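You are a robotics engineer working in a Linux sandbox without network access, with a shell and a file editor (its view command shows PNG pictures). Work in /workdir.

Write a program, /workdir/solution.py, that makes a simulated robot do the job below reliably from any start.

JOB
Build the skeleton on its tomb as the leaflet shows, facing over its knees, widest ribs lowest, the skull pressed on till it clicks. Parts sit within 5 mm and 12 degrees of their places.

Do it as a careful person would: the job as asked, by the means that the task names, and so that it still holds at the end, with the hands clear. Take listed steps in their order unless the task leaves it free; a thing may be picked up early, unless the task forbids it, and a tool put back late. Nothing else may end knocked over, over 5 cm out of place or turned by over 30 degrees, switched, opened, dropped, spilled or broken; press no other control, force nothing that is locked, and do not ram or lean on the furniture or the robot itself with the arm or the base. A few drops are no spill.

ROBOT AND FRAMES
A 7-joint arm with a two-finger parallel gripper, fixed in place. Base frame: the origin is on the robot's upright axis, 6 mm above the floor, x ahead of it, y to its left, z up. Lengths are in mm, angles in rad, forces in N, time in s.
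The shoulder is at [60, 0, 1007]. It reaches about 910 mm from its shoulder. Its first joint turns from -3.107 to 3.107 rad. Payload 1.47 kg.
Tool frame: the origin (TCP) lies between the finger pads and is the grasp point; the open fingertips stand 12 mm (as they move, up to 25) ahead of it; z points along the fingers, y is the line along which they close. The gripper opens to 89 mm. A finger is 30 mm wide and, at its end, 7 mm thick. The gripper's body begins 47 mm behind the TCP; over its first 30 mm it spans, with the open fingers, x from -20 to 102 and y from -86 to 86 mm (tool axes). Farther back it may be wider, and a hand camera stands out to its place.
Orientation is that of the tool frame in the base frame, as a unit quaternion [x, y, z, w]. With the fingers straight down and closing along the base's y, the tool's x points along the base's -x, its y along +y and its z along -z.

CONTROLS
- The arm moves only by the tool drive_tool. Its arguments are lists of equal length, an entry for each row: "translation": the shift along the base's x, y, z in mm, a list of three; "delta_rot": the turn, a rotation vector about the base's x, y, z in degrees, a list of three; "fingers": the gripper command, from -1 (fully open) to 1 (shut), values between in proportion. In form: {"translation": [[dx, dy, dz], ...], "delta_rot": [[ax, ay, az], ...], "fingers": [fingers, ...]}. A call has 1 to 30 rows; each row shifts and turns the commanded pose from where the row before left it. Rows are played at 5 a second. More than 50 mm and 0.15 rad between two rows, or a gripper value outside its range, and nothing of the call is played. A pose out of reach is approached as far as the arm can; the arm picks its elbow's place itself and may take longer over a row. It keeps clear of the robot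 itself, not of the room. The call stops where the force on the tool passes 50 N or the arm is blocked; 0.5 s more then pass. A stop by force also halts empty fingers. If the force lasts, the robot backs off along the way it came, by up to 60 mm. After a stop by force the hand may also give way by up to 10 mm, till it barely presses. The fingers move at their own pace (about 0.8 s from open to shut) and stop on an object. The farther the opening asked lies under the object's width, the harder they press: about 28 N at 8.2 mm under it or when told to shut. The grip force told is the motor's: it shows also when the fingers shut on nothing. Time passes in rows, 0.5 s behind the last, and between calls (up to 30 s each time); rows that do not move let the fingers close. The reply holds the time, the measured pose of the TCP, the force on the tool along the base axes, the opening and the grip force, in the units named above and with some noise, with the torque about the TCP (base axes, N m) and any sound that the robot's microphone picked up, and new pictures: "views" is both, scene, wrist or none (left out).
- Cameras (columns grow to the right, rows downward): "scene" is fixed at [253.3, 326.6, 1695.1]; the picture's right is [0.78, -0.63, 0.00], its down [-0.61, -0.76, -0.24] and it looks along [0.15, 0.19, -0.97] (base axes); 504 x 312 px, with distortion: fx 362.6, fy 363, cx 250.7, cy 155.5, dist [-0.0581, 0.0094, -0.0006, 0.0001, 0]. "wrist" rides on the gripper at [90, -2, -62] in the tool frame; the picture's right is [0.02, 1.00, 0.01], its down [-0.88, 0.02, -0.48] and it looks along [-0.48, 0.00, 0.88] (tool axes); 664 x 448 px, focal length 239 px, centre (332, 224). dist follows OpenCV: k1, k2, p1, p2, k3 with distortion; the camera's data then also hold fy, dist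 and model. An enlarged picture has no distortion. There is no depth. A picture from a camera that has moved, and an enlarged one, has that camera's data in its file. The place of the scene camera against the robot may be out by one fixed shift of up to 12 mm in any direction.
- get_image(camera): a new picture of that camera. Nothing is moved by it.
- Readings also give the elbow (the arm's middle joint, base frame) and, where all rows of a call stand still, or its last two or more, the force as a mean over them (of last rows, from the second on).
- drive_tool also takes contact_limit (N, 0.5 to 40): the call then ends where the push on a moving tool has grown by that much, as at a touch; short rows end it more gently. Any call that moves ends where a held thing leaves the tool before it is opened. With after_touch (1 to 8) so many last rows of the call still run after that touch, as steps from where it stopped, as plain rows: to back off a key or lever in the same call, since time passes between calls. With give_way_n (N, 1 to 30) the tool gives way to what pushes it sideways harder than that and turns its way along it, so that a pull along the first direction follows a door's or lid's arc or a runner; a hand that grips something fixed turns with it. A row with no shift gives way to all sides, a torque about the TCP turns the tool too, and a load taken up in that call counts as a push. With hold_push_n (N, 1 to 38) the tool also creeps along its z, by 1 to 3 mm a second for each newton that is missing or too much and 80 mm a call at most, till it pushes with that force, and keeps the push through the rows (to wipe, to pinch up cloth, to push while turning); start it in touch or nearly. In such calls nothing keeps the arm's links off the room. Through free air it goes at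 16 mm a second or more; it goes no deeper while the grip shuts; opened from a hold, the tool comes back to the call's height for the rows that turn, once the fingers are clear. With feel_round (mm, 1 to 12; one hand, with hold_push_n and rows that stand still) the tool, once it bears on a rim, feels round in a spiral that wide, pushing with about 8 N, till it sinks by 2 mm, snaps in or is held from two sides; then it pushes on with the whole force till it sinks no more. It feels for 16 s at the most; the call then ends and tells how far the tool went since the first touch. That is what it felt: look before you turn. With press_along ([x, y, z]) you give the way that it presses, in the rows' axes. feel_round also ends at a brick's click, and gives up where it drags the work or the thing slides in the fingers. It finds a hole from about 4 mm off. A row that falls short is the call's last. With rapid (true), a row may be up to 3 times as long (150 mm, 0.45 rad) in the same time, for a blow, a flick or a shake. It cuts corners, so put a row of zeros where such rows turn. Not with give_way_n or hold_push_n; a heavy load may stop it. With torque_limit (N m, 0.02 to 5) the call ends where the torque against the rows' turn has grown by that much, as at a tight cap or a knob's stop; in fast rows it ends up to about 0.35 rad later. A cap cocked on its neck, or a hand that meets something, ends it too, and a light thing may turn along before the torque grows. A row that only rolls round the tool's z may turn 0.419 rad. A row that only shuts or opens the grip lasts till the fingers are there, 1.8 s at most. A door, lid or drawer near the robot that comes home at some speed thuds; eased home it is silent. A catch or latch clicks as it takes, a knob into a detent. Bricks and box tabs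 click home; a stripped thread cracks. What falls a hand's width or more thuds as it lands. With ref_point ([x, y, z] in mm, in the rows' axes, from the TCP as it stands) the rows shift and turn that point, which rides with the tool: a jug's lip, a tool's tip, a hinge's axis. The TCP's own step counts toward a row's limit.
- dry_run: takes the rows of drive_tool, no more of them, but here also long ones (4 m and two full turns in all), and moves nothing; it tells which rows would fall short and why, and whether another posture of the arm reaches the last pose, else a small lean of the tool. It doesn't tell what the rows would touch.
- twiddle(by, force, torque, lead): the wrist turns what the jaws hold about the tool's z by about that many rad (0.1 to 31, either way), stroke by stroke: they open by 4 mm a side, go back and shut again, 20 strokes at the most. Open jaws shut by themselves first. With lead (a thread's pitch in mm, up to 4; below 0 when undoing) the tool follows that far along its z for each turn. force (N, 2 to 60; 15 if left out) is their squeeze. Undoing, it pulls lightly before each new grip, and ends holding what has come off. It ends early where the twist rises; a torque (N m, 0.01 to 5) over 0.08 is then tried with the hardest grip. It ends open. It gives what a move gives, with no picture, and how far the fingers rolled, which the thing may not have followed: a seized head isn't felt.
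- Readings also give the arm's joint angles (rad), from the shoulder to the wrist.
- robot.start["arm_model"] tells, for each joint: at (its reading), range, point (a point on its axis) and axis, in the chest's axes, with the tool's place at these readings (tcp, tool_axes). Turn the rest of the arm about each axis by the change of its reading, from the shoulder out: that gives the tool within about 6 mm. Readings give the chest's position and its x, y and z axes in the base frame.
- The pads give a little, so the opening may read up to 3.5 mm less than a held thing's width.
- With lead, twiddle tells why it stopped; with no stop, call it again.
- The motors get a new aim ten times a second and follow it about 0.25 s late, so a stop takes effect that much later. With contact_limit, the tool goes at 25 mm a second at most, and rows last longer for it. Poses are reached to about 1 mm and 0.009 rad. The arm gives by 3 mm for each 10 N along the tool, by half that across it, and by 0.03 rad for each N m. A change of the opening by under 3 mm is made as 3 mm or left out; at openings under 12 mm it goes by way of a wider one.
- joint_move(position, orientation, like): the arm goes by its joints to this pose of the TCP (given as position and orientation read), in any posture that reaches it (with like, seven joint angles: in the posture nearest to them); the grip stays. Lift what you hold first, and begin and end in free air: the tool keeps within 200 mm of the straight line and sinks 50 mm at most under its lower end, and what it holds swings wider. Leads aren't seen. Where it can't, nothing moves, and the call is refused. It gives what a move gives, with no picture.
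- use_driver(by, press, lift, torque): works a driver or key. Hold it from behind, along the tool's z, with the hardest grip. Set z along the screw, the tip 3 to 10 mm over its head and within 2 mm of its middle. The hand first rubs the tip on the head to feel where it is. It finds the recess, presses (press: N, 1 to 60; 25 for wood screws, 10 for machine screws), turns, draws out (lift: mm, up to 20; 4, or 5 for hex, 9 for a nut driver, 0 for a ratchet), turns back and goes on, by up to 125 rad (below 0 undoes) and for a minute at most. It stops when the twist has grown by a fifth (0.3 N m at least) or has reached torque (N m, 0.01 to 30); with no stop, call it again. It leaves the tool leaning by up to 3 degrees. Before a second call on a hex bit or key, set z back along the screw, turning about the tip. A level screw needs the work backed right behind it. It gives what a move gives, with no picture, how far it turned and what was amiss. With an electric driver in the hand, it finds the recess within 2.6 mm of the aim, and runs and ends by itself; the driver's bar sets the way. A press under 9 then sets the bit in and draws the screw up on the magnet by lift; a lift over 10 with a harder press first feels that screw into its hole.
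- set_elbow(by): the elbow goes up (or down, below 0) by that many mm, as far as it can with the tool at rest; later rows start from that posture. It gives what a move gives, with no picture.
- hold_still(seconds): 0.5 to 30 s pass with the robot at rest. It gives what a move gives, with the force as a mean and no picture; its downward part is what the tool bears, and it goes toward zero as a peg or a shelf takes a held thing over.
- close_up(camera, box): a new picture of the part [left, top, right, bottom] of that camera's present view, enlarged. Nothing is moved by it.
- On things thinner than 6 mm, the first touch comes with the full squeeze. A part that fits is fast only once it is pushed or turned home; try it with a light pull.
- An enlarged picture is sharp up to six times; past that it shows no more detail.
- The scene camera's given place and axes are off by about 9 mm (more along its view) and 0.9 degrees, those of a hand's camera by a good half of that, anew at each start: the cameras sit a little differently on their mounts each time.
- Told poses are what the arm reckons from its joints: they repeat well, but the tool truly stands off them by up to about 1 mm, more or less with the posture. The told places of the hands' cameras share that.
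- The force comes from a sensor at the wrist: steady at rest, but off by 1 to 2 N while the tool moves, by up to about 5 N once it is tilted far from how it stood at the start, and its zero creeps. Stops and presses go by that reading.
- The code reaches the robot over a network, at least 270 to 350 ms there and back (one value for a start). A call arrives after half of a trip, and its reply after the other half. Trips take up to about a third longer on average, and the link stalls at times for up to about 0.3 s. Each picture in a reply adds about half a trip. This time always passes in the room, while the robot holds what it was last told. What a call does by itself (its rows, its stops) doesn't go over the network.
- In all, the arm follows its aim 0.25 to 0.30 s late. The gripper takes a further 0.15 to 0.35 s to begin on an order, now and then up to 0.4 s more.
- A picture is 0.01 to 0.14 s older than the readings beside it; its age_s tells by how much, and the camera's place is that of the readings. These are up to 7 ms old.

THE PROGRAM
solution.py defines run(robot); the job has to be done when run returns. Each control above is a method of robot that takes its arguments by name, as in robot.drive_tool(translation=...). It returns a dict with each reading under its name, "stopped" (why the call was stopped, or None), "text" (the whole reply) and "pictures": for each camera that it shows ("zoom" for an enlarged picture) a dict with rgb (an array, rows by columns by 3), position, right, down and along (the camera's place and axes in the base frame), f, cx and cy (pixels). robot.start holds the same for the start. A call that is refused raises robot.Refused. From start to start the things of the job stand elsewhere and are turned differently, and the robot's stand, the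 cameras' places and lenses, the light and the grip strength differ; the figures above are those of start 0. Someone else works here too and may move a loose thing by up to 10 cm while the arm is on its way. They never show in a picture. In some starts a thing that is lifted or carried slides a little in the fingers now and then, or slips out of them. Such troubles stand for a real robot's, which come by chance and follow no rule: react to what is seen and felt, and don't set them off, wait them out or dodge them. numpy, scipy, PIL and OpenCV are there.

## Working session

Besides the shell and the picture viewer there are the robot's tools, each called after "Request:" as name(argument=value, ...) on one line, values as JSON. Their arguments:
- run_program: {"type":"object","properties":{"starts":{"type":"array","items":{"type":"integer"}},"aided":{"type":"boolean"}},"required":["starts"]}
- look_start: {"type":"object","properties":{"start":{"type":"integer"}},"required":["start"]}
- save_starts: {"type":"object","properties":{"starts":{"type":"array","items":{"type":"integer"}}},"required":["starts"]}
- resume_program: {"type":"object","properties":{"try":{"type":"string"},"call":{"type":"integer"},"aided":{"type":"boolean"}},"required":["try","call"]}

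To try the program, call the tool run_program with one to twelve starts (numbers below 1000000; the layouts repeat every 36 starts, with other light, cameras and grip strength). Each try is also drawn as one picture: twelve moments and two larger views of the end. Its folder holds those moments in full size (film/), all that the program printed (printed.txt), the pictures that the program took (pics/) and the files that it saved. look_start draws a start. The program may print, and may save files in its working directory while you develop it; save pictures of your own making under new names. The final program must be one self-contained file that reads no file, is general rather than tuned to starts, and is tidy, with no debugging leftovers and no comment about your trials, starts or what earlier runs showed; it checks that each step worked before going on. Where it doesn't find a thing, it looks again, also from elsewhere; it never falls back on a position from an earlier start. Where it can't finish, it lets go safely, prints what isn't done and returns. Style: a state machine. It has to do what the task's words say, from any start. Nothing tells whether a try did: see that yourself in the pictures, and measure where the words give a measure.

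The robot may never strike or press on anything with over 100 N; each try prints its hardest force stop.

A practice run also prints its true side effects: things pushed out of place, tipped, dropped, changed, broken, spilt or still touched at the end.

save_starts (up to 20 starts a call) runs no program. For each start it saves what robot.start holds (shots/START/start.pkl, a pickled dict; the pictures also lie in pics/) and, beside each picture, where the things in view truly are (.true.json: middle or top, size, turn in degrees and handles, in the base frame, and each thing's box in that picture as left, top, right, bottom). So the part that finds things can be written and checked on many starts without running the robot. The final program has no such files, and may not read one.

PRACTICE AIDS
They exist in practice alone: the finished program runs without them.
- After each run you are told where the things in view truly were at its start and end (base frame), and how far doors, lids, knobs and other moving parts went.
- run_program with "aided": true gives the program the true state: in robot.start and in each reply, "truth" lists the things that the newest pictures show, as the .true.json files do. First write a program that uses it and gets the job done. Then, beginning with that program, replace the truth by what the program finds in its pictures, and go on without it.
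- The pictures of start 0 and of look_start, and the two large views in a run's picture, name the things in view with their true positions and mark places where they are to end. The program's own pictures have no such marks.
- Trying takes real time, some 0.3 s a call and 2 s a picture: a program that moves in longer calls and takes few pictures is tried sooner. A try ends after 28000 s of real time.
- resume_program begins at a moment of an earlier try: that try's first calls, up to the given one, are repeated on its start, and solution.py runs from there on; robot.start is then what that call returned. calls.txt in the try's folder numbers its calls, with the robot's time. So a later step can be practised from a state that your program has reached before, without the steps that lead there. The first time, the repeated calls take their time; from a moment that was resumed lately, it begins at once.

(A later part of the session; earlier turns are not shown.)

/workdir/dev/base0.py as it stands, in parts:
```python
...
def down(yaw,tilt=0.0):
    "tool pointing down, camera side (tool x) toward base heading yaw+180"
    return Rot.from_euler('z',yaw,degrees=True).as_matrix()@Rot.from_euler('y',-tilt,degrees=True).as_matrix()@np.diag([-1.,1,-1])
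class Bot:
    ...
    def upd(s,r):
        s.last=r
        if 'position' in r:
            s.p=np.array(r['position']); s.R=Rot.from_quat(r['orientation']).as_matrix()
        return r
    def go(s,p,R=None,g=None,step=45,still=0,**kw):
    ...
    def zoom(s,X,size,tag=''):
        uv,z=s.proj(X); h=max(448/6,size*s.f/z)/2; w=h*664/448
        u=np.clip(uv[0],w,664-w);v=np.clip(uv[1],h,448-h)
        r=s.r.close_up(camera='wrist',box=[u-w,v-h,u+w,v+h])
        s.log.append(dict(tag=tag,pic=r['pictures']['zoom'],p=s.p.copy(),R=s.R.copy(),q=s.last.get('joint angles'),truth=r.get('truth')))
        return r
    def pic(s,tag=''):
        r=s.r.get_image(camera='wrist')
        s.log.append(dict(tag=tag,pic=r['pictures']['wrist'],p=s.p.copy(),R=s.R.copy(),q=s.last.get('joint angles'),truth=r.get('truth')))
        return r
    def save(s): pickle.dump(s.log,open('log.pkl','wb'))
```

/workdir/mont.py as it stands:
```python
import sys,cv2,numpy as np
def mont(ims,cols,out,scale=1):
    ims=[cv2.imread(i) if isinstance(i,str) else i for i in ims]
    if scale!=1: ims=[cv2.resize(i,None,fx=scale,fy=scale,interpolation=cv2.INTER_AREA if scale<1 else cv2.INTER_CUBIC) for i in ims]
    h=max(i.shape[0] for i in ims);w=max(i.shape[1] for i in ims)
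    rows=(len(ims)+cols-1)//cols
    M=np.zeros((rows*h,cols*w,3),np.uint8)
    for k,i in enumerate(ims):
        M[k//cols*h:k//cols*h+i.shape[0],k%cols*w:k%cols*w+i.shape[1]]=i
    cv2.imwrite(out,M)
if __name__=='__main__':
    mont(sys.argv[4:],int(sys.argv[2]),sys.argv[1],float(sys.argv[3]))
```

View /workdir/tmp/m.png

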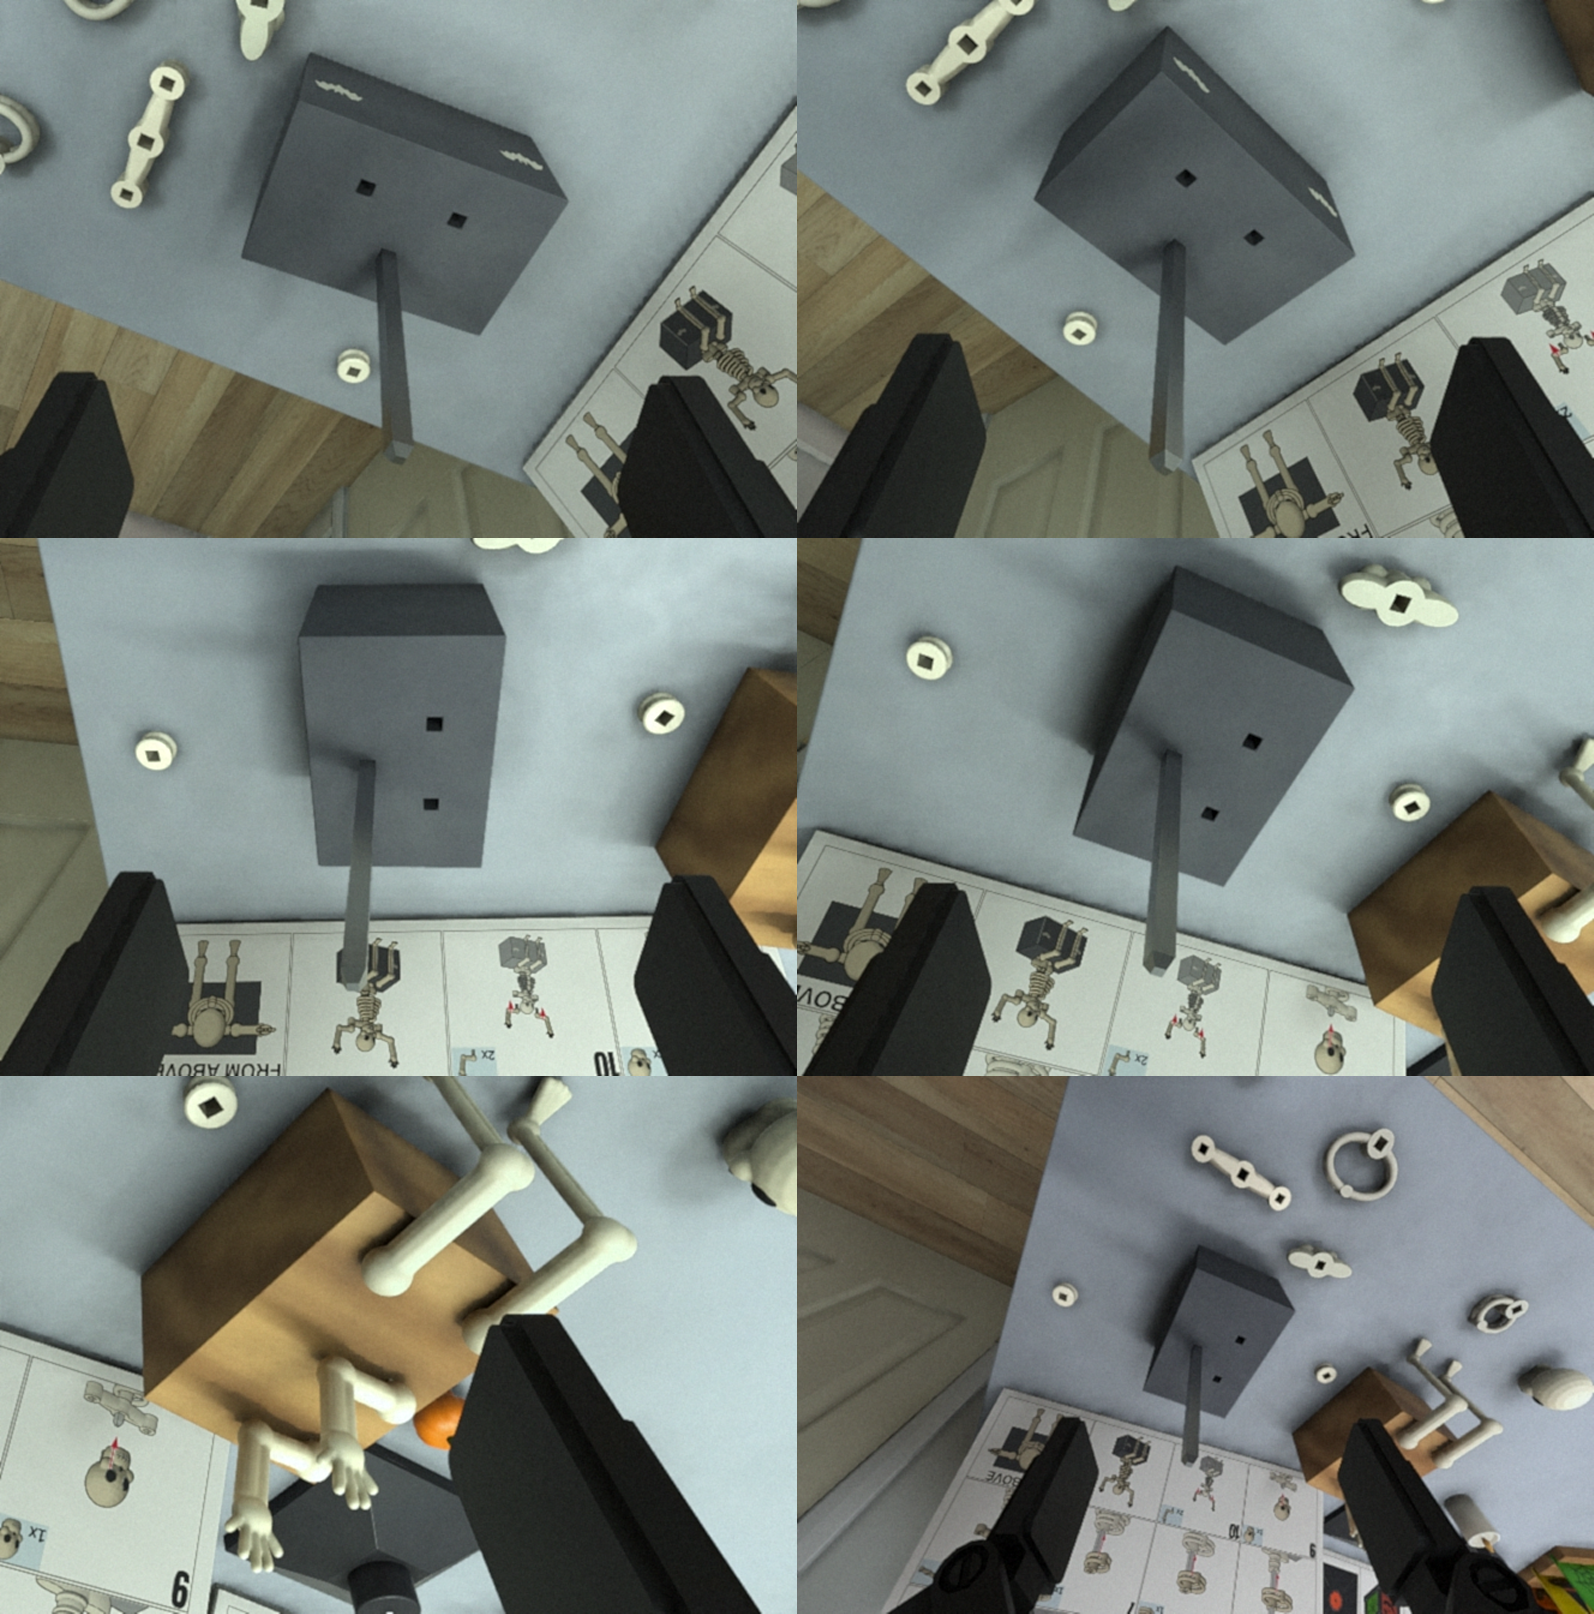

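```bash
cd /workdir; cat > dev/kin.py <<'E'
class Kin:
    def __init__(s,start):
        m=start['arm_model']; C=np.array(start['chest axes']).T; o=np.array(start['chest position'])
        s.at=np.array(m['at']); s.lo,s.hi=np.array(m['range']).T
        s.pt=np.array(m['point'])@C.T+o; s.ax=np.array(m['axis'])@C.T; s.ax/=np.linalg.norm(s.ax,axis=1)[:,None]
        s.p0=C@np.array(m['tcp'])+o; s.R0=C@np.array(m['tool_axes']).T
    def fk(s,q):
        R=np.eye(3);t=np.zeros(3);P=[];A=[]
        Rs=Rot.from_rotvec(s.ax*(np.array(q)-s.at)[:,None]).as_matrix()
        for i in range(7):
            P.append(R@s.pt[i]+t);A.append(R@s.ax[i])
            t=t+R@(s.pt[i]-Rs[i]@s.pt[i]);R=R@Rs[i]
        return R@s.p0+t,R@s.R0,np.array(P),np.array(A)
    def ik(s,p,R,q3=0.,q=None):
        if q is None:
            a=np.arctan2(p[1],p[0]-60); yaw=np.arctan2(-R[1,0],-R[0,0])
            q=np.array([a,0.3,0,1.5,0,1.4,(a-yaw)%(2*np.pi)-np.pi])
        q=np.array(q,float);idx=[0,1,3,4,5,6]
        for it in range(60):
            q[2]+=np.clip(q3-q[2],-.1,.1)
            pp,RR,P,A=s.fk(q)
            e=np.r_[(p-pp)/300,Rot.from_matrix(R@RR.T).as_rotvec()]
            if np.abs(e).max()<1e-5 and abs(q3-q[2])<1e-6: break
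            J=np.r_[np.cross(A,pp-P).T/300,A.T][:,idx]
            d=np.linalg.solve(J.T@J+1e-4*np.eye(6),J.T@e); q[idx]+=d*min(1,.4/np.abs(d).max())
        q[6]=(q[6]+np.pi)%(2*np.pi)-np.pi
        return q,np.abs(e).max()
E
cat > dev/e2.py <<'E'
def run(robot):
    b=Bot(robot);K=Kin(robot.start)
    def show(t,r): print(t,r['time'],r['position'],np.round(np.degrees(Rot.from_matrix(b.R@Rg.T).as_rotvec()),2),r['joint angles'],r['elbow'],r['force'],r['stopped'],[k for k in r if 'reach' in k])
    for p,yaw in (([420,400,1000],-130),([250,250,1000],-50),([450,500,1000],130)):
        Rg=down(yaw);p=np.array(p,float)
        q,e=K.ik(p,Rg);print('ik',q.round(3),e)
        try: r=b.upd(robot.joint_move(position=p.tolist(),orientation=Rot.from_matrix(Rg).as_quat().tolist(),like=q.tolist()))
        except robot.Refused as ex: print(ex);continue
        show('jm',r); print(r['text'])
        r=b.upd(robot.hold_still(seconds=2));show('hold',r)
        Z=[[0,0,0]]
        r=b.upd(robot.drive_tool(translation=Z*5,delta_rot=Z*5,fingers=[-1]*5));show('still5',r)
        r=b.upd(robot.drive_tool(translation=Z*15,delta_rot=Z*15,fingers=[-1]*15));show('still15',r)
        r=b.upd(robot.drive_tool(translation=[[0,0,1]]*15,delta_rot=Z*15,fingers=[-1]*15));show('up1x15',r)
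        r=b.upd(robot.drive_tool(translation=[[0,0,-15]],delta_rot=Z,fingers=[-1]));show('dn15',r)
        r=b.upd(robot.drive_tool(translation=[[0,0,15]],delta_rot=Z,fingers=[-1],contact_limit=5));show('up15c',r)
        for k in range(3):
            r=b.upd(robot.drive_tool(translation=[[0,0,-10],[0,0,10]]*10,delta_rot=Z*20,fingers=[-1]*20));show('wig',r)
        for k in range(3):
            r=b.upd(robot.drive_tool(translation=[[0.3,0,0]],delta_rot=Z,fingers=[-1]));show('x.3',r)
        r=b.upd(robot.set_elbow(by=100));show('elb',r)
        for k in range(2):
            r=b.upd(robot.drive_tool(translation=[[0,0,-10],[0,0,10]]*10,delta_rot=Z*20,fingers=[-1]*20));show('wig',r)
    for g in (-.8,-.5,0,.25,.5,.6,.8,.9,1,-1):
        r=robot.drive_tool(translation=Z,delta_rot=Z,fingers=[g]);print(g,r['time'],r['opening'],r['gripper_force'])
E
cat dev/base0.py dev/kin.py dev/e2.py > solution.py
```

```text
(no output)
```

Request:
run_program(starts=[4], aided=true)

```text
start 4: the program ran to its end; ended at 159 s after 58 calls; force stops 0; side effects: none; picture: runs/006_start4/film.png
truly, at the start (base frame, mm): stone tomb middle [538.0, 410.0, 825.0], turned -133.0 degrees; pelvis middle [430.0, 385.0, 742.0], turned 145.0 degrees; vertebra middle [668.0, 336.0, 737.0], turned -43.0 degrees; vertebra middle [440.0, 516.0, 737.0], turned -163.0 degrees; wide rib ring middle [384.0, 321.0, 739.0], turned 132.0 degrees; middle rib ring middle [439.0, 216.0, 739.0], turned -120.0 degrees; narrow rib ring middle [274.0, 495.0, 739.0], turned 106.0 degrees; shoulder bone middle [474.0, 295.0, 739.0], turned -49.0 degrees; skeleton leg middle [336.0, 574.0, 778.0], turned -52.0 degrees; skeleton arm middle [413.0, 607.0, 832.0], turned -52.0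 degrees; skeleton leg middle [367.0, 534.0, 778.0], turned -52.0 degrees; skeleton arm middle [449.0, 636.0, 832.0], turned -52.0 degrees; skull middle [221.0, 596.0, 756.0], turned 143.0 degrees; limb holder middle [415.0, 604.0, 768.0], turned -52.0 degrees
truly, at the end (base frame, mm): stone tomb middle [538.0, 410.0, 825.0], turned -133.0 degrees; pelvis middle [430.0, 385.0, 742.0], turned 145.0 degrees; vertebra middle [668.0, 336.0, 737.0], turned -43.0 degrees; vertebra middle [440.0, 516.0, 737.0], turned -163.0 degrees; wide rib ring middle [384.0, 321.0, 739.0], turned 132.0 degrees; middle rib ring middle [439.0, 216.0, 739.0], turned -120.0 degrees; narrow rib ring middle [274.0, 495.0, 739.0], turned 106.0 degrees; shoulder bone middle [474.0, 295.0, 739.0], turned -49.0 degrees; skeleton leg middle [336.0, 574.0, 778.0], turned -52.0 degrees; skeleton arm middle [413.0, 607.0, 832.0], turned -52.0 degrees; skeleton leg middle [367.0, 534.0, 778.0], turned -52.0 degrees; skeleton arm middle [449.0, 636.0, 832.0], turned -52.0 degrees; skull middle [221.0, 596.0, 756.0], turned 143.0 degrees; limb holder middle [415.0, 604.0, 768.0], turned -52.0 degrees; skeleton leaflet middle [705.0, 638.0, 872.0], turned -41.0 degrees; pumpkin knob middle [366.0, 735.0, 746.0], turned 98.0 degrees
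.7, 999.9] [ 0.05  0.1  -0.05] [0.927, 0.593, -0.03, 1.126, 0.017, 1.422, 1.773] [186.0, 165.0, 1221.1] [0.0, 0.0, -0.4] None []
still5 103.2 [449.5, 499.7, 999.9] [ 0.05  0.1  -0.05] [0.927, 0.593, -0.03, 1.126, 0.017, 1.422, 1.773] [186.0, 165.0, 1221.1] [0.1, 0.0, -0.4] None []
still15 107.1 [449.5, 499.7, 999.9] [ 0.05  0.1  -0.05] [0.927, 0.593, -0.03, 1.126, 0.017, 1.422, 1.773] [186.0, 165.0, 1221.1] [0.1, 0.0, -0.5] None []
up1x15 111.0 [449.7, 500.0, 1014.6] [ 0.05  0.1  -0.05] [0.925, 0.602, -0.03, 1.07, 0.017, 1.47, 1.775] [187.2, 166.1, 1219.0] [-0.2, 0.0, -0.6] None []
dn15 112.1 [449.7, 500.1, 1000.8] [ 0.05  0.1  -0.05] [0.927, 0.595, -0.028, 1.119, 0.017, 1.426, 1.773] [186.0, 165.0, 1219.9] [0.0, -0.2, -0.5] None []
up15c 113.6 [449.7, 500.2, 1014.8] [ 0.15  0.06 -0.05] [0.925, 0.602, -0.028, 1.07, 0.017, 1.47, 1.775] [186.9, 165.9, 1219.0] [0.2, -0.1, -0.9] None []
wig 118.6 [449.7, 500.3, 1013.9] [ 0.05  0.1  -0.05] [0.925, 0.604, -0.026, 1.07, 0.016, 1.47, 1.775] [186.8, 165.9, 1218.0] [0.0, 0.0, -0.6] None []
wig 123.5 [449.7, 500.4, 1013.9] [ 0.05  0.1  -0.05] [0.923, 0.604, -0.024, 1.068, 0.016, 1.47, 1.775] [186.8, 165.9, 1218.0] [0.4, -0.4, -0.8] None []
wig 128.4 [450.1, 500.0, 1014.0] [ 0.05  0.1  -0.05] [0.922, 0.604, -0.023, 1.068, 0.014, 1.47, 1.775] [188.0, 166.1, 1217.9] [-0.3, -0.2, -0.8] None []
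x.3 129.5 [450.2, 500.1, 1014.9] [ 0.05  0.1  -0.05] [0.922, 0.604, -0.023, 1.066, 0.014, 1.471, 1.775] [188.0, 166.1, 1217.9] [0.0, -0.4, -0.8] None []
x.3 130.6 [450.2, 500.1, 1014.9] [ 0.05  0.1  -0.05] [0.922, 0.604, -0.023, 1.066, 0.014, 1.471, 1.775] [188.0, 166.1, 1217.9] [0.1, -0.5, -1.0] None []
x.3 131.7 [451.0, 499.5, 1014.8] [ 0.05  0.1  -0.05] [0.92, 0.604, -0.023, 1.066, 0.014, 1.471, 1.773] [188.0, 166.1, 1217.9] [0.1, -0.1, -0.9] None []
elb 132.8 [451.0, 499.6, 1014.7] [ 0.05  0.1  -0.05] [0.92, 0.604, -0.023, 1.066, 0.014, 1.471, 1.773] [188.0, 166.1, 1217.9] [0.0, -0.2, -0.9] None ['out of reach, approached as far as the arm can']
wig 137.9 [450.9, 499.9, 1015.0] [ 0.05  0.1  -0.05] [0.92, 0.606, -0.021, 1.063, 0.012, 1.471, 1.775] [188.0, 166.1, 1217.9] [0.1, -0.1, -1.1] None []
wig 143.0 [450.8, 500.1, 1015.2] [ 0.05  0.1  -0.05] [0.918, 0.607, -0.019, 1.061, 0.012, 1.473, 1.775] [188.0, 166.1, 1217.9] [0.2, -0.1, -0.6] None []
-0.8 144.4 80.1 0.1
-0.5 146.1 66.9 0.0
0 147.8 44.1 0.1
0.25 149.3 32.7 0.0
0.5 150.8 21.9 0.0
0.6 152.1 18.0 0.1
0.8 153.4 8.1 0.1
0.9 155.2 3.6 0.0
1 156.9 0.0 22.7
-1 159.0 88.8 0.1
```

```bash
cd /workdir; head -62 runs/006_start4/printed.txt | grep -v chest
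```

```text
ik [ 0.838  0.212  0.     1.683 -0.     1.247 -0.035] 1.2346885447955126e-08
jm 3.2 [420.3, 399.8, 999.3] [-0.2   0.16 -0.05] [0.845, 0.215, -0.007, 1.681, 0.0, 1.25, -0.035] [136.0, 85.0, 1282.0] [-0.6, -0.2, -0.4] None []
time: 3.2
position: [420.3, 399.8, 999.3]
orientation: [0.906, 0.422, -0.002, 0.001]
force: [-0.6, -0.2, -0.4]
wrist_torque: [0.03, -0.09, 0.01]
opening: 88.8
gripper_force: 0.0
joint angles: [0.845, 0.215, -0.007, 1.681, 0.0, 1.25, -0.035]
elbow: [136.0, 85.0, 1282.0]
hold 6.0 [420.1, 399.7, 999.5] [-0.2   0.16  0.05] [0.845, 0.213, -0.007, 1.682, 0.002, 1.25, -0.037] [135.0, 83.9, 1281.8] [-0.6, -0.2, -0.2] None []
still5 7.9 [420.0, 399.7, 999.5] [-0.2   0.16  0.05] [0.845, 0.213, -0.007, 1.682, 0.002, 1.25, -0.037] [135.0, 83.9, 1281.8] [-0.6, -0.3, -0.3] None []
still15 11.8 [420.0, 399.7, 999.5] [-0.2   0.16  0.05] [0.845, 0.213, -0.007, 1.682, 0.002, 1.25, -0.037] [135.0, 83.9, 1281.8] [-0.7, -0.3, -0.3] None []
up1x15 15.7 [419.7, 400.0, 1015.1] [-0.2   0.16  0.05] [0.843, 0.209, -0.005, 1.644, 0.0, 1.292, -0.037] [135.1, 84.1, 1283.1] [-0.4, -0.2, -0.6] None []
dn15 16.9 [420.2, 400.2, 1000.1] [-0.2   0.16  0.05] [0.841, 0.215, -0.003, 1.679, 0.0, 1.251, -0.035] [135.9, 84.9, 1281.9] [-0.3, 0.1, -0.1] None []
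up15c 18.4 [420.2, 400.0, 1015.6] [-0.05  0.1   0.05] [0.84, 0.209, -0.002, 1.642, 0.0, 1.293, -0.035] [135.1, 83.1, 1283.1] [-0.3, 0.1, -0.4] None []
wig 23.2 [420.1, 399.6, 1015.0] [-0.2   0.16  0.05] [0.826, 0.209, 0.014, 1.644, -0.003, 1.292, -0.033] [136.2, 83.0, 1283.1] [-0.5, 0.0, 0.0] None []
wig 28.2 [419.7, 399.8, 1014.8] [-0.2   0.16  0.05] [0.817, 0.209, 0.024, 1.644, -0.005, 1.292, -0.031] [136.2, 83.0, 1283.1] [0.2, -0.5, -0.3] None []
wig 33.1 [420.2, 399.9, 1014.6] [-0.2   0.16  0.05] [0.806, 0.211, 0.035, 1.642, -0.009, 1.292, -0.03] [137.1, 83.0, 1283.0] [-0.1, -0.3, -0.5] None []
x.3 34.1 [420.4, 399.8, 1015.1] [-0.2   0.16  0.05] [0.806, 0.209, 0.035, 1.642, -0.009, 1.292, -0.03] [135.9, 82.0, 1283.0] [-0.1, -0.1, -0.6] None []
x.3 35.2 [420.4, 399.8, 1015.1] [-0.2   0.16  0.05] [0.806, 0.209, 0.035, 1.642, -0.009, 1.292, -0.03] [135.9, 82.0, 1283.0] [-0.1, 0.0, -0.6] None []
x.3 36.3 [420.4, 399.8, 1015.1] [-0.2   0.16  0.05] [0.806, 0.209, 0.035, 1.642, -0.009, 1.292, -0.03] [135.9, 82.0, 1283.0] [-0.1, 0.1, -0.5] None []
elb 37.5 [420.4, 399.8, 1015.1] [-0.2   0.16  0.05] [0.806, 0.209, 0.035, 1.642, -0.009, 1.292, -0.03] [135.9, 82.0, 1283.0] [-0.2, 0.0, -0.5] None ['out of reach, approached as far as the arm can']
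wig 42.4 [420.5, 400.0, 1015.4] [-0.2   0.16  0.05] [0.794, 0.211, 0.049, 1.641, -0.012, 1.293, -0.028] [136.9, 81.9, 1283.2] [-0.6, -0.5, -0.2] None []
wig 47.3 [420.6, 399.6, 1015.0] [-0.2   0.16  0.05] [0.782, 0.211, 0.063, 1.642, -0.014, 1.293, -0.028] [138.1, 82.1, 1283.0] [-0.1, -0.1, -0.3] None []
ik [ 0.921 -0.56   0.     2.457 -0.     1.245 -1.348] 1.0344358012541004e-07
jm 49.9 [249.7, 249.9, 999.9] [0.26 0.01 0.1 ] [0.915, -0.564, 0.003, 2.461, 0.005, 1.243, -1.354] [-9.0, -89.1, 1282.9] [0.1, 0.0, -0.4] None []
time: 49.9
position: [249.7, 249.9, 999.9]
orientation: [0.422, 0.907, 0.002, -0.001]
force: [0.1, 0.0, -0.4]
wrist_torque: [-0.01, 0.02, 0.0]
opening: 88.8
gripper_force: 0.1
joint angles: [0.915, -0.564, 0.003, 2.461, 0.005, 1.243, -1.354]
elbow: [-9.0, -89.1, 1282.9]
hold 52.7 [250.1, 250.1, 1000.1] [ 0.15  0.06 -0.05] [0.915, -0.562, 0.003, 2.457, 0.005, 1.243, -1.353] [-8.0, -88.0, 1283.1] [0.0, 0.0, -0.5] None []
still5 54.6 [250.1, 250.1, 1000.1] [ 0.15  0.06 -0.05] [0.915, -0.562, 0.003, 2.457, 0.005, 1.243, -1.353] [-8.0, -88.0, 1283.1] [0.0, -0.1, -0.5] None []
still15 58.5 [250.1, 250.1, 1000.1] [ 0.15  0.06 -0.05] [0.915, -0.562, 0.003, 2.457, 0.005, 1.243, -1.353] [-8.0, -88.0, 1283.1] [0.0, -0.1, -0.5] None []
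up1x15 62.4 [249.7, 249.9, 1015.4] [ 0.15  0.06 -0.05] [0.915, -0.567, 0.003, 2.419, 0.005, 1.288, -1.353] [-9.1, -88.9, 1281.9] [0.1, -0.1, -0.6] None []
dn15 63.5 [250.2, 249.8, 999.7] [ 0.2   0.16 -0.05] [0.913, -0.56, 0.005, 2.457, 0.005, 1.244, -1.353] [-8.1, -88.1, 1282.9] [-0.1, -0.4, -0.1] None []
up15c 65.0 [249.8, 249.8, 1014.9] [ 0.15  0.06 -0.05] [0.913, -0.567, 0.005, 2.421, 0.007, 1.286, -1.353] [-10.0, -90.2, 1281.9] [0.0, 0.0, -0.3] None []
wig 69.9 [249.8, 249.8, 1015.0] [ 0.15  0.06 -0.05] [0.908, -0.567, 0.009, 2.421, 0.009, 1.288, -1.354] [-10.1, -89.1, 1281.9] [0.0, -0.2, -0.6] None []
wig 74.8 [249.9, 249.8, 1015.2] [ 0.15  0.06 -0.05] [0.904, -0.569, 0.01, 2.419, 0.01, 1.288, -1.358] [-10.9, -88.9, 1281.8] [0.1, -0.1, -0.6] None []
wig 79.7 [250.0, 250.2, 1015.0] [ 0.15  0.06 -0.05] [0.901, -0.565, 0.016, 2.419, 0.012, 1.286, -1.358] [-11.0, -87.9, 1282.0] [-0.3, -0.3, -0.4] None []
x.3 80.8 [250.0, 250.2, 1014.8] [ 0.15  0.06 -0.05] [0.901, -0.565, 0.016, 2.419, 0.012, 1.286, -1.358] [-11.0, -87.9, 1282.0] [-0.3, -0.2, -0.5] None []
x.3 81.9 [250.0, 250.2, 1014.8] [ 0.15  0.06 -0.05] [0.901, -0.565, 0.016, 2.419, 0.012, 1.286, -1.358] [-11.0, -87.9, 1282.0] [-0.3, -0.3, -0.5] None []
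x.3 83.0 [251.0, 249.6, 1015.0] [ 0.15  0.06 -0.05] [0.899, -0.565, 0.012, 2.419, 0.01, 1.286, -1.361] [-11.0, -88.3, 1283.0] [-0.6, -0.2, -0.5] None []
elb 84.2 [250.9, 249.7, 1015.0] [ 0.15  0.06 -0.05] [0.899, -0.565, 0.014, 2.419, 0.01, 1.286, -1.361] [-11.0, -88.3, 1283.0] [-0.5, -0.1, -0.5] None ['out of reach, approached as far as the arm can']
wig 89.1 [250.9, 249.6, 1015.5] [ 0.15  0.06 -0.05] [0.895, -0.565, 0.017, 2.417, 0.012, 1.288, -1.361] [-11.1, -87.2, 1282.0] [-0.4, 0.0, -0.8] None []
wig 94.0 [250.6, 250.1, 1015.1] [ 0.15  0.06 -0.05] [0.892, -0.565, 0.021, 2.419, 0.016, 1.286, -1.363] [-11.9, -87.1, 1281.8] [0.1, -0.1, -0.7] None []
ik [ 0.908  0.597  0.     1.119 -0.     1.425  1.781] 3.332544278199142e-06
jm 98.5 [449.6, 499.8, 999.8] [ 0.05  0.1  -0.05] [0.927, 0.595, -0.03, 1.124, 0.017, 1.422, 1.775] [186.0, 164.7, 1220.0] [0.0, -0.1, -0.4] None []
time: 98.5
position: [449.6, 499.8, 999.8]
orientation: [0.906, -0.423, -0.001, 0.0]
force: [0.0, -0.1, -0.4]
```

```bash
cd /workdir; cat shots/4/pics/000_scene.json; cat > dev/e3.py <<'E'
def run(robot):
    b=Bot(robot);K=Kin(robot.start)
    def jm(p,R):
        p=np.array(p,float);best=None
        for q3 in (0,.4,-.4,.8,-.8,1.2):
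            q,e=K.ik(p,R,q3)
            if e<1e-3 and np.all(q>K.lo+.1) and np.all(q<K.hi-.1): best=q;break
        if best is None: print('noik',p,q,e);return False
        try: b.upd(robot.joint_move(position=p.tolist(),orientation=Rot.from_matrix(R).as_quat().tolist(),like=q.tolist()))
        except robot.Refused as ex: print(ex);return False
        b.upd(robot.hold_still(seconds=.5))
        return True
    sc=robot.start['pictures']['scene']
    def szoom(X,size,tag):
        d=np.array(X)-sc['position'];z=d@sc['along'];u=sc['cx']+sc['f']*(d@sc['right'])/z;v=sc['cy']+sc['f']*(d@sc['down'])/z
        h=max(26,size*sc['f']/z/2);w=h*504/312;u=np.clip(u,w,504-w);v=np.clip(v,h,312-h)
        r=robot.close_up(camera='scene',box=[u-w,v-h,u+w,v+h]);b.log.append(dict(tag=tag,pic=r['pictures']['zoom'],p=b.p.copy(),R=b.R.copy()))
    # calibration views
    for p,yaw,t in (([420,400,1060],-130,0),([420,400,1060],-60,25),([500,300,1060],110,25),([300,450,1060],-20,10),([350,300,1060],80,0),([450,450,1060],170,30)):
        if jm(p,down(yaw,-t)): b.pic('cal')
    c=sc['position'];X=c+sc['along']*(c[2]-1200)/-sc['along'][2]
    print(X)
    a=np.arctan2(X[1],X[0]-60);u=np.array([np.cos(a),np.sin(a),0]);al=sc['along'];u=u-al*(u@al);u/=np.linalg.norm(u)
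    for y in (al,np.cross(al,u)):
        R=np.array([np.cross(y,u),y,u]).T
        if jm(X+60*u,R):
            for g in (-1,0,.7):
                b.go(b.p,g=g,still=5);szoom(X,240,'grip')
    b.go(b.p,g=-1,still=5)
    for t in robot.start['truth']:
        if t['name'] in('stone tomb','skeleton leg','skeleton arm','limb holder') or t['centre'][0]==440: continue
        X=np.array(t['centre'])
        for yaw,tl in ((t['yaw']+90,28),(t['yaw']-90,0),(t['yaw']+40,0),(t['yaw']+180,0)):
            R=down(yaw,-tl);a=np.radians(yaw);u=np.array([np.cos(a),np.sin(a),0])
            p=X*[1,1,0]+[0,0,945]+u*(55 if tl else -130)
            if not jm(p+[0,0,90],R): continue
            b.go(p,R,still=2)
            b.zoom(X,max(t['size'])*1.1,t['name'])
            b.go(p+[0,0,90])
    b.save()
E
cat dev/base0.py dev/kin.py dev/e3.py > solution.py
```

```text
{"position": [372.5, 253.6, 1730.4], "right": [0.8702, -0.4928, 0.0], "down": [-0.4793, -0.8463, -0.2324], "along": [0.1145, 0.2022, -0.9726], "f": 418.5, "cx": 241.7, "cy": 157.3, "fy": 418.2, "dist": [0.0079, -0.0099, -0.0007, -0.0012, 0], "model": "radial", "age_s": 0.027}
```

Request:
run_program(starts=[4], aided=true)

```text
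start 4: the program ran to its end; ended at 238 s after 130 calls; force stops 0; side effects: none; picture: runs/007_start4/film.png
truly, at the start (base frame, mm): stone tomb middle [538.0, 410.0, 825.0], turned -133.0 degrees; pelvis middle [430.0, 385.0, 742.0], turned 145.0 degrees; vertebra middle [668.0, 336.0, 737.0], turned -43.0 degrees; vertebra middle [440.0, 516.0, 737.0], turned -163.0 degrees; wide rib ring middle [384.0, 321.0, 739.0], turned 132.0 degrees; middle rib ring middle [439.0, 216.0, 739.0], turned -120.0 degrees; narrow rib ring middle [274.0, 495.0, 739.0], turned 106.0 degrees; shoulder bone middle [474.0, 295.0, 739.0], turned -49.0 degrees; skeleton leg middle [336.0, 574.0, 778.0], turned -52.0 degrees; skeleton arm middle [413.0, 607.0, 832.0], turned -52.0 degrees; skeleton leg middle [367.0, 534.0, 778.0], turned -52.0 degrees; skeleton arm middle [449.0, 636.0, 832.0], turned -52.0 degrees; skull middle [221.0, 596.0, 756.0], turned 143.0 degrees; limb holder middle [415.0, 604.0, 768.0], turned -52.0 degrees
truly, at the end (base frame, mm): stone tomb middle [538.0, 410.0, 825.0], turned -133.0 degrees; pelvis middle [430.0, 385.0, 742.0], turned 145.0 degrees; vertebra middle [668.0, 336.0, 737.0], turned -43.0 degrees; vertebra middle [440.0, 516.0, 737.0], turned -163.0 degrees; wide rib ring middle [384.0, 321.0, 739.0], turned 132.0 degrees; middle rib ring middle [439.0, 216.0, 739.0], turned -120.0 degrees; narrow rib ring middle [274.0, 495.0, 739.0], turned 106.0 degrees; shoulder bone middle [474.0, 295.0, 739.0], turned -49.0 degrees; skeleton leg middle [336.0, 574.0, 778.0], turned -52.0 degrees; skeleton arm middle [413.0, 607.0, 832.0], turned -52.0 degrees; skeleton leg middle [367.0, 534.0, 778.0], turned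 -52.0 degrees; skeleton arm middle [449.0, 636.0, 832.0], turned -52.0 degrees; skull middle [221.0, 596.0, 756.0], turned 143.0 degrees; limb holder middle [415.0, 604.0, 768.0], turned -52.0 degrees; pumpkin knob middle [366.0, 735.0, 746.0], turned 98.0 degrees
[ 434.94170265  363.86822949 1200.        ]
it found no way there; nothing moved
noik [ 477.53986854  403.95823408 1213.34870011] [-0.71142304 -1.01470096  1.2         2.27013435 -3.3289556   0.73954211
 -1.92285203] 2.1638480946724786e-06
noik [ 705.5099098   376.22445359 1035.        ] [ 0.14989762  1.20216531  1.2         0.7        -0.38246012  2.51829201
 -2.41426621] 0.9172246077175604
noik [ 756.65978681  431.07598121 1035.        ] [ 0.17025074  1.14679807  1.2         0.7        -0.88151897  1.95951378
  0.22035995] 0.5690037712373317
noik [ 763.07598121  247.34021319 1035.        ] [-0.04666234  1.09028257  1.2         0.7        -0.91423524  1.89079847
  1.47907157] 0.3210868448593218
noik [ 515.50902691  331.08324659 1035.        ] [ 0.24273261  1.02435234  1.2         0.7        -0.72200333  2.3351952
 -2.77372656] 0.11926182478387451
noik [ 350.82183952  602.80367431 1035.        ] [ 1.14547738  1.16108078  1.2         0.01376923 -1.18798444  2.01187619
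  1.1279992 ] 0.027372503847782732
noik [ 117.17738369  674.23595301 1035.        ] [ 1.09565227  1.01103393  1.2         0.70716813 -0.91719871  1.82623338
 -0.69874389] 0.059073830194294415
```

```bash
cd /workdir; cat > show.py <<'E'
import sys,pickle,cv2
from mont import mont
L=pickle.load(open(sys.argv[1]+'/log.pkl','rb'))
ims=[]
for i,l in enumerate(L):
    if any(t in l['tag'] for t in sys.argv[4:]):
        im=l['pic']['rgb'][:,:,::-1].copy();cv2.putText(im,f"{i} {l['tag']}",(5,15),0,.5,(0,0,255));ims.append(im)
mont(ims,int(sys.argv[2]),'tmp/m.png',float(sys.argv[3]))
E
python3 show.py runs/007_start4 2 1.5 grip
```

```text
Traceback (most recent call last):
  File "/workdir/show.py", line 8, in <module>
    mont(ims,int(sys.argv[2]),'tmp/m.png',float(sys.argv[3]))
    ~~~~^^^^^^^^^^^^^^^^^^^^^^^^^^^^^^^^^^^^^^^^^^^^^^^^^^^^^
  File "/workdir/mont.py", line 5, in mont
    h=max(i.shape[0] for i in ims);w=max(i.shape[1] for i in ims)
ValueError: max() iterable argument is empty
```

View /workdir/tmp/m.png

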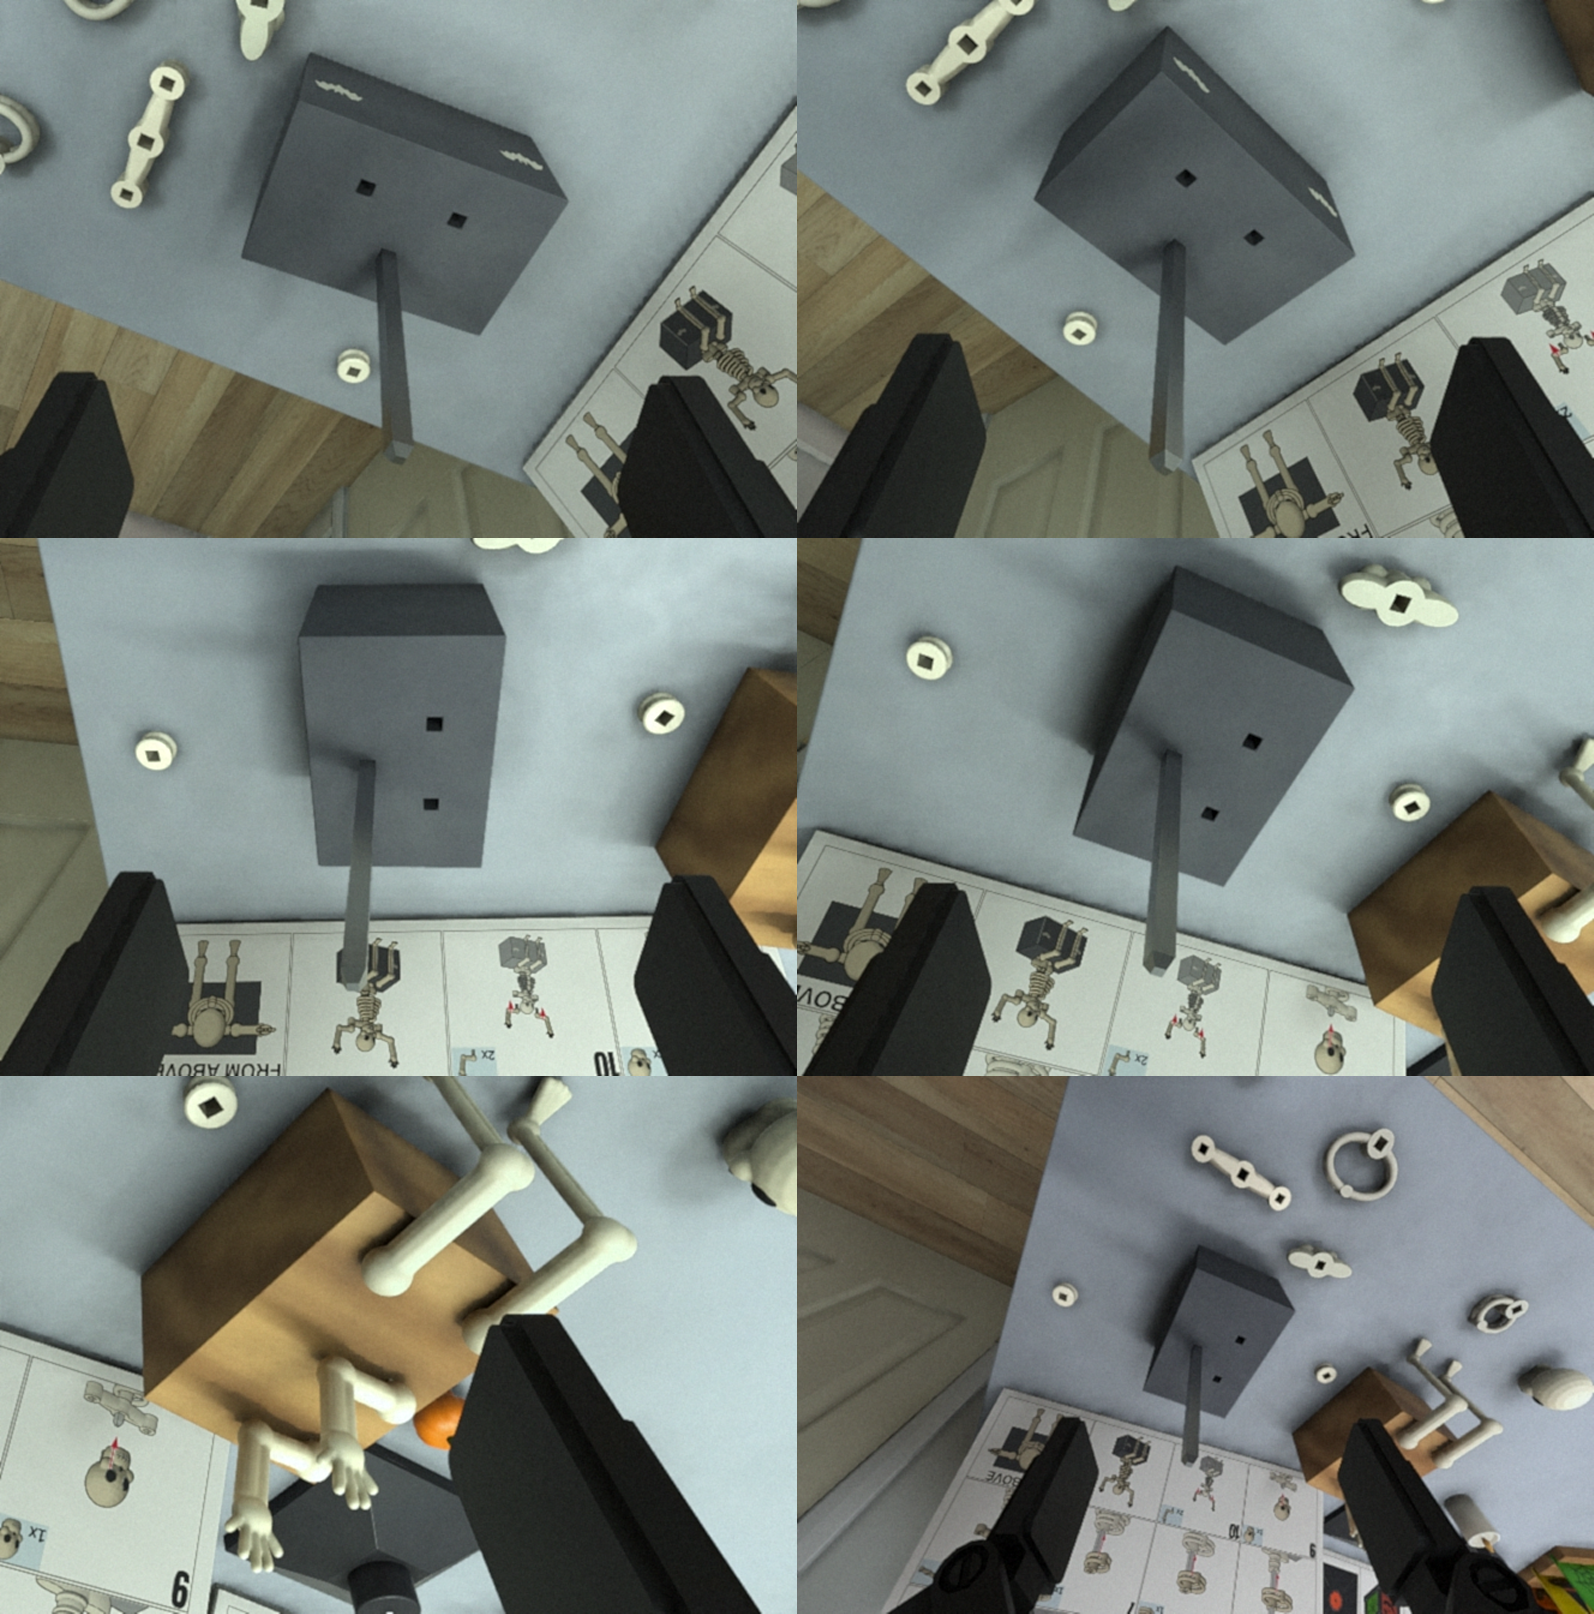

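```bash
cd /workdir; python3 show.py runs/007_start4 4 .7 pelvis vert rib should skull
```

```text
(no output)
```

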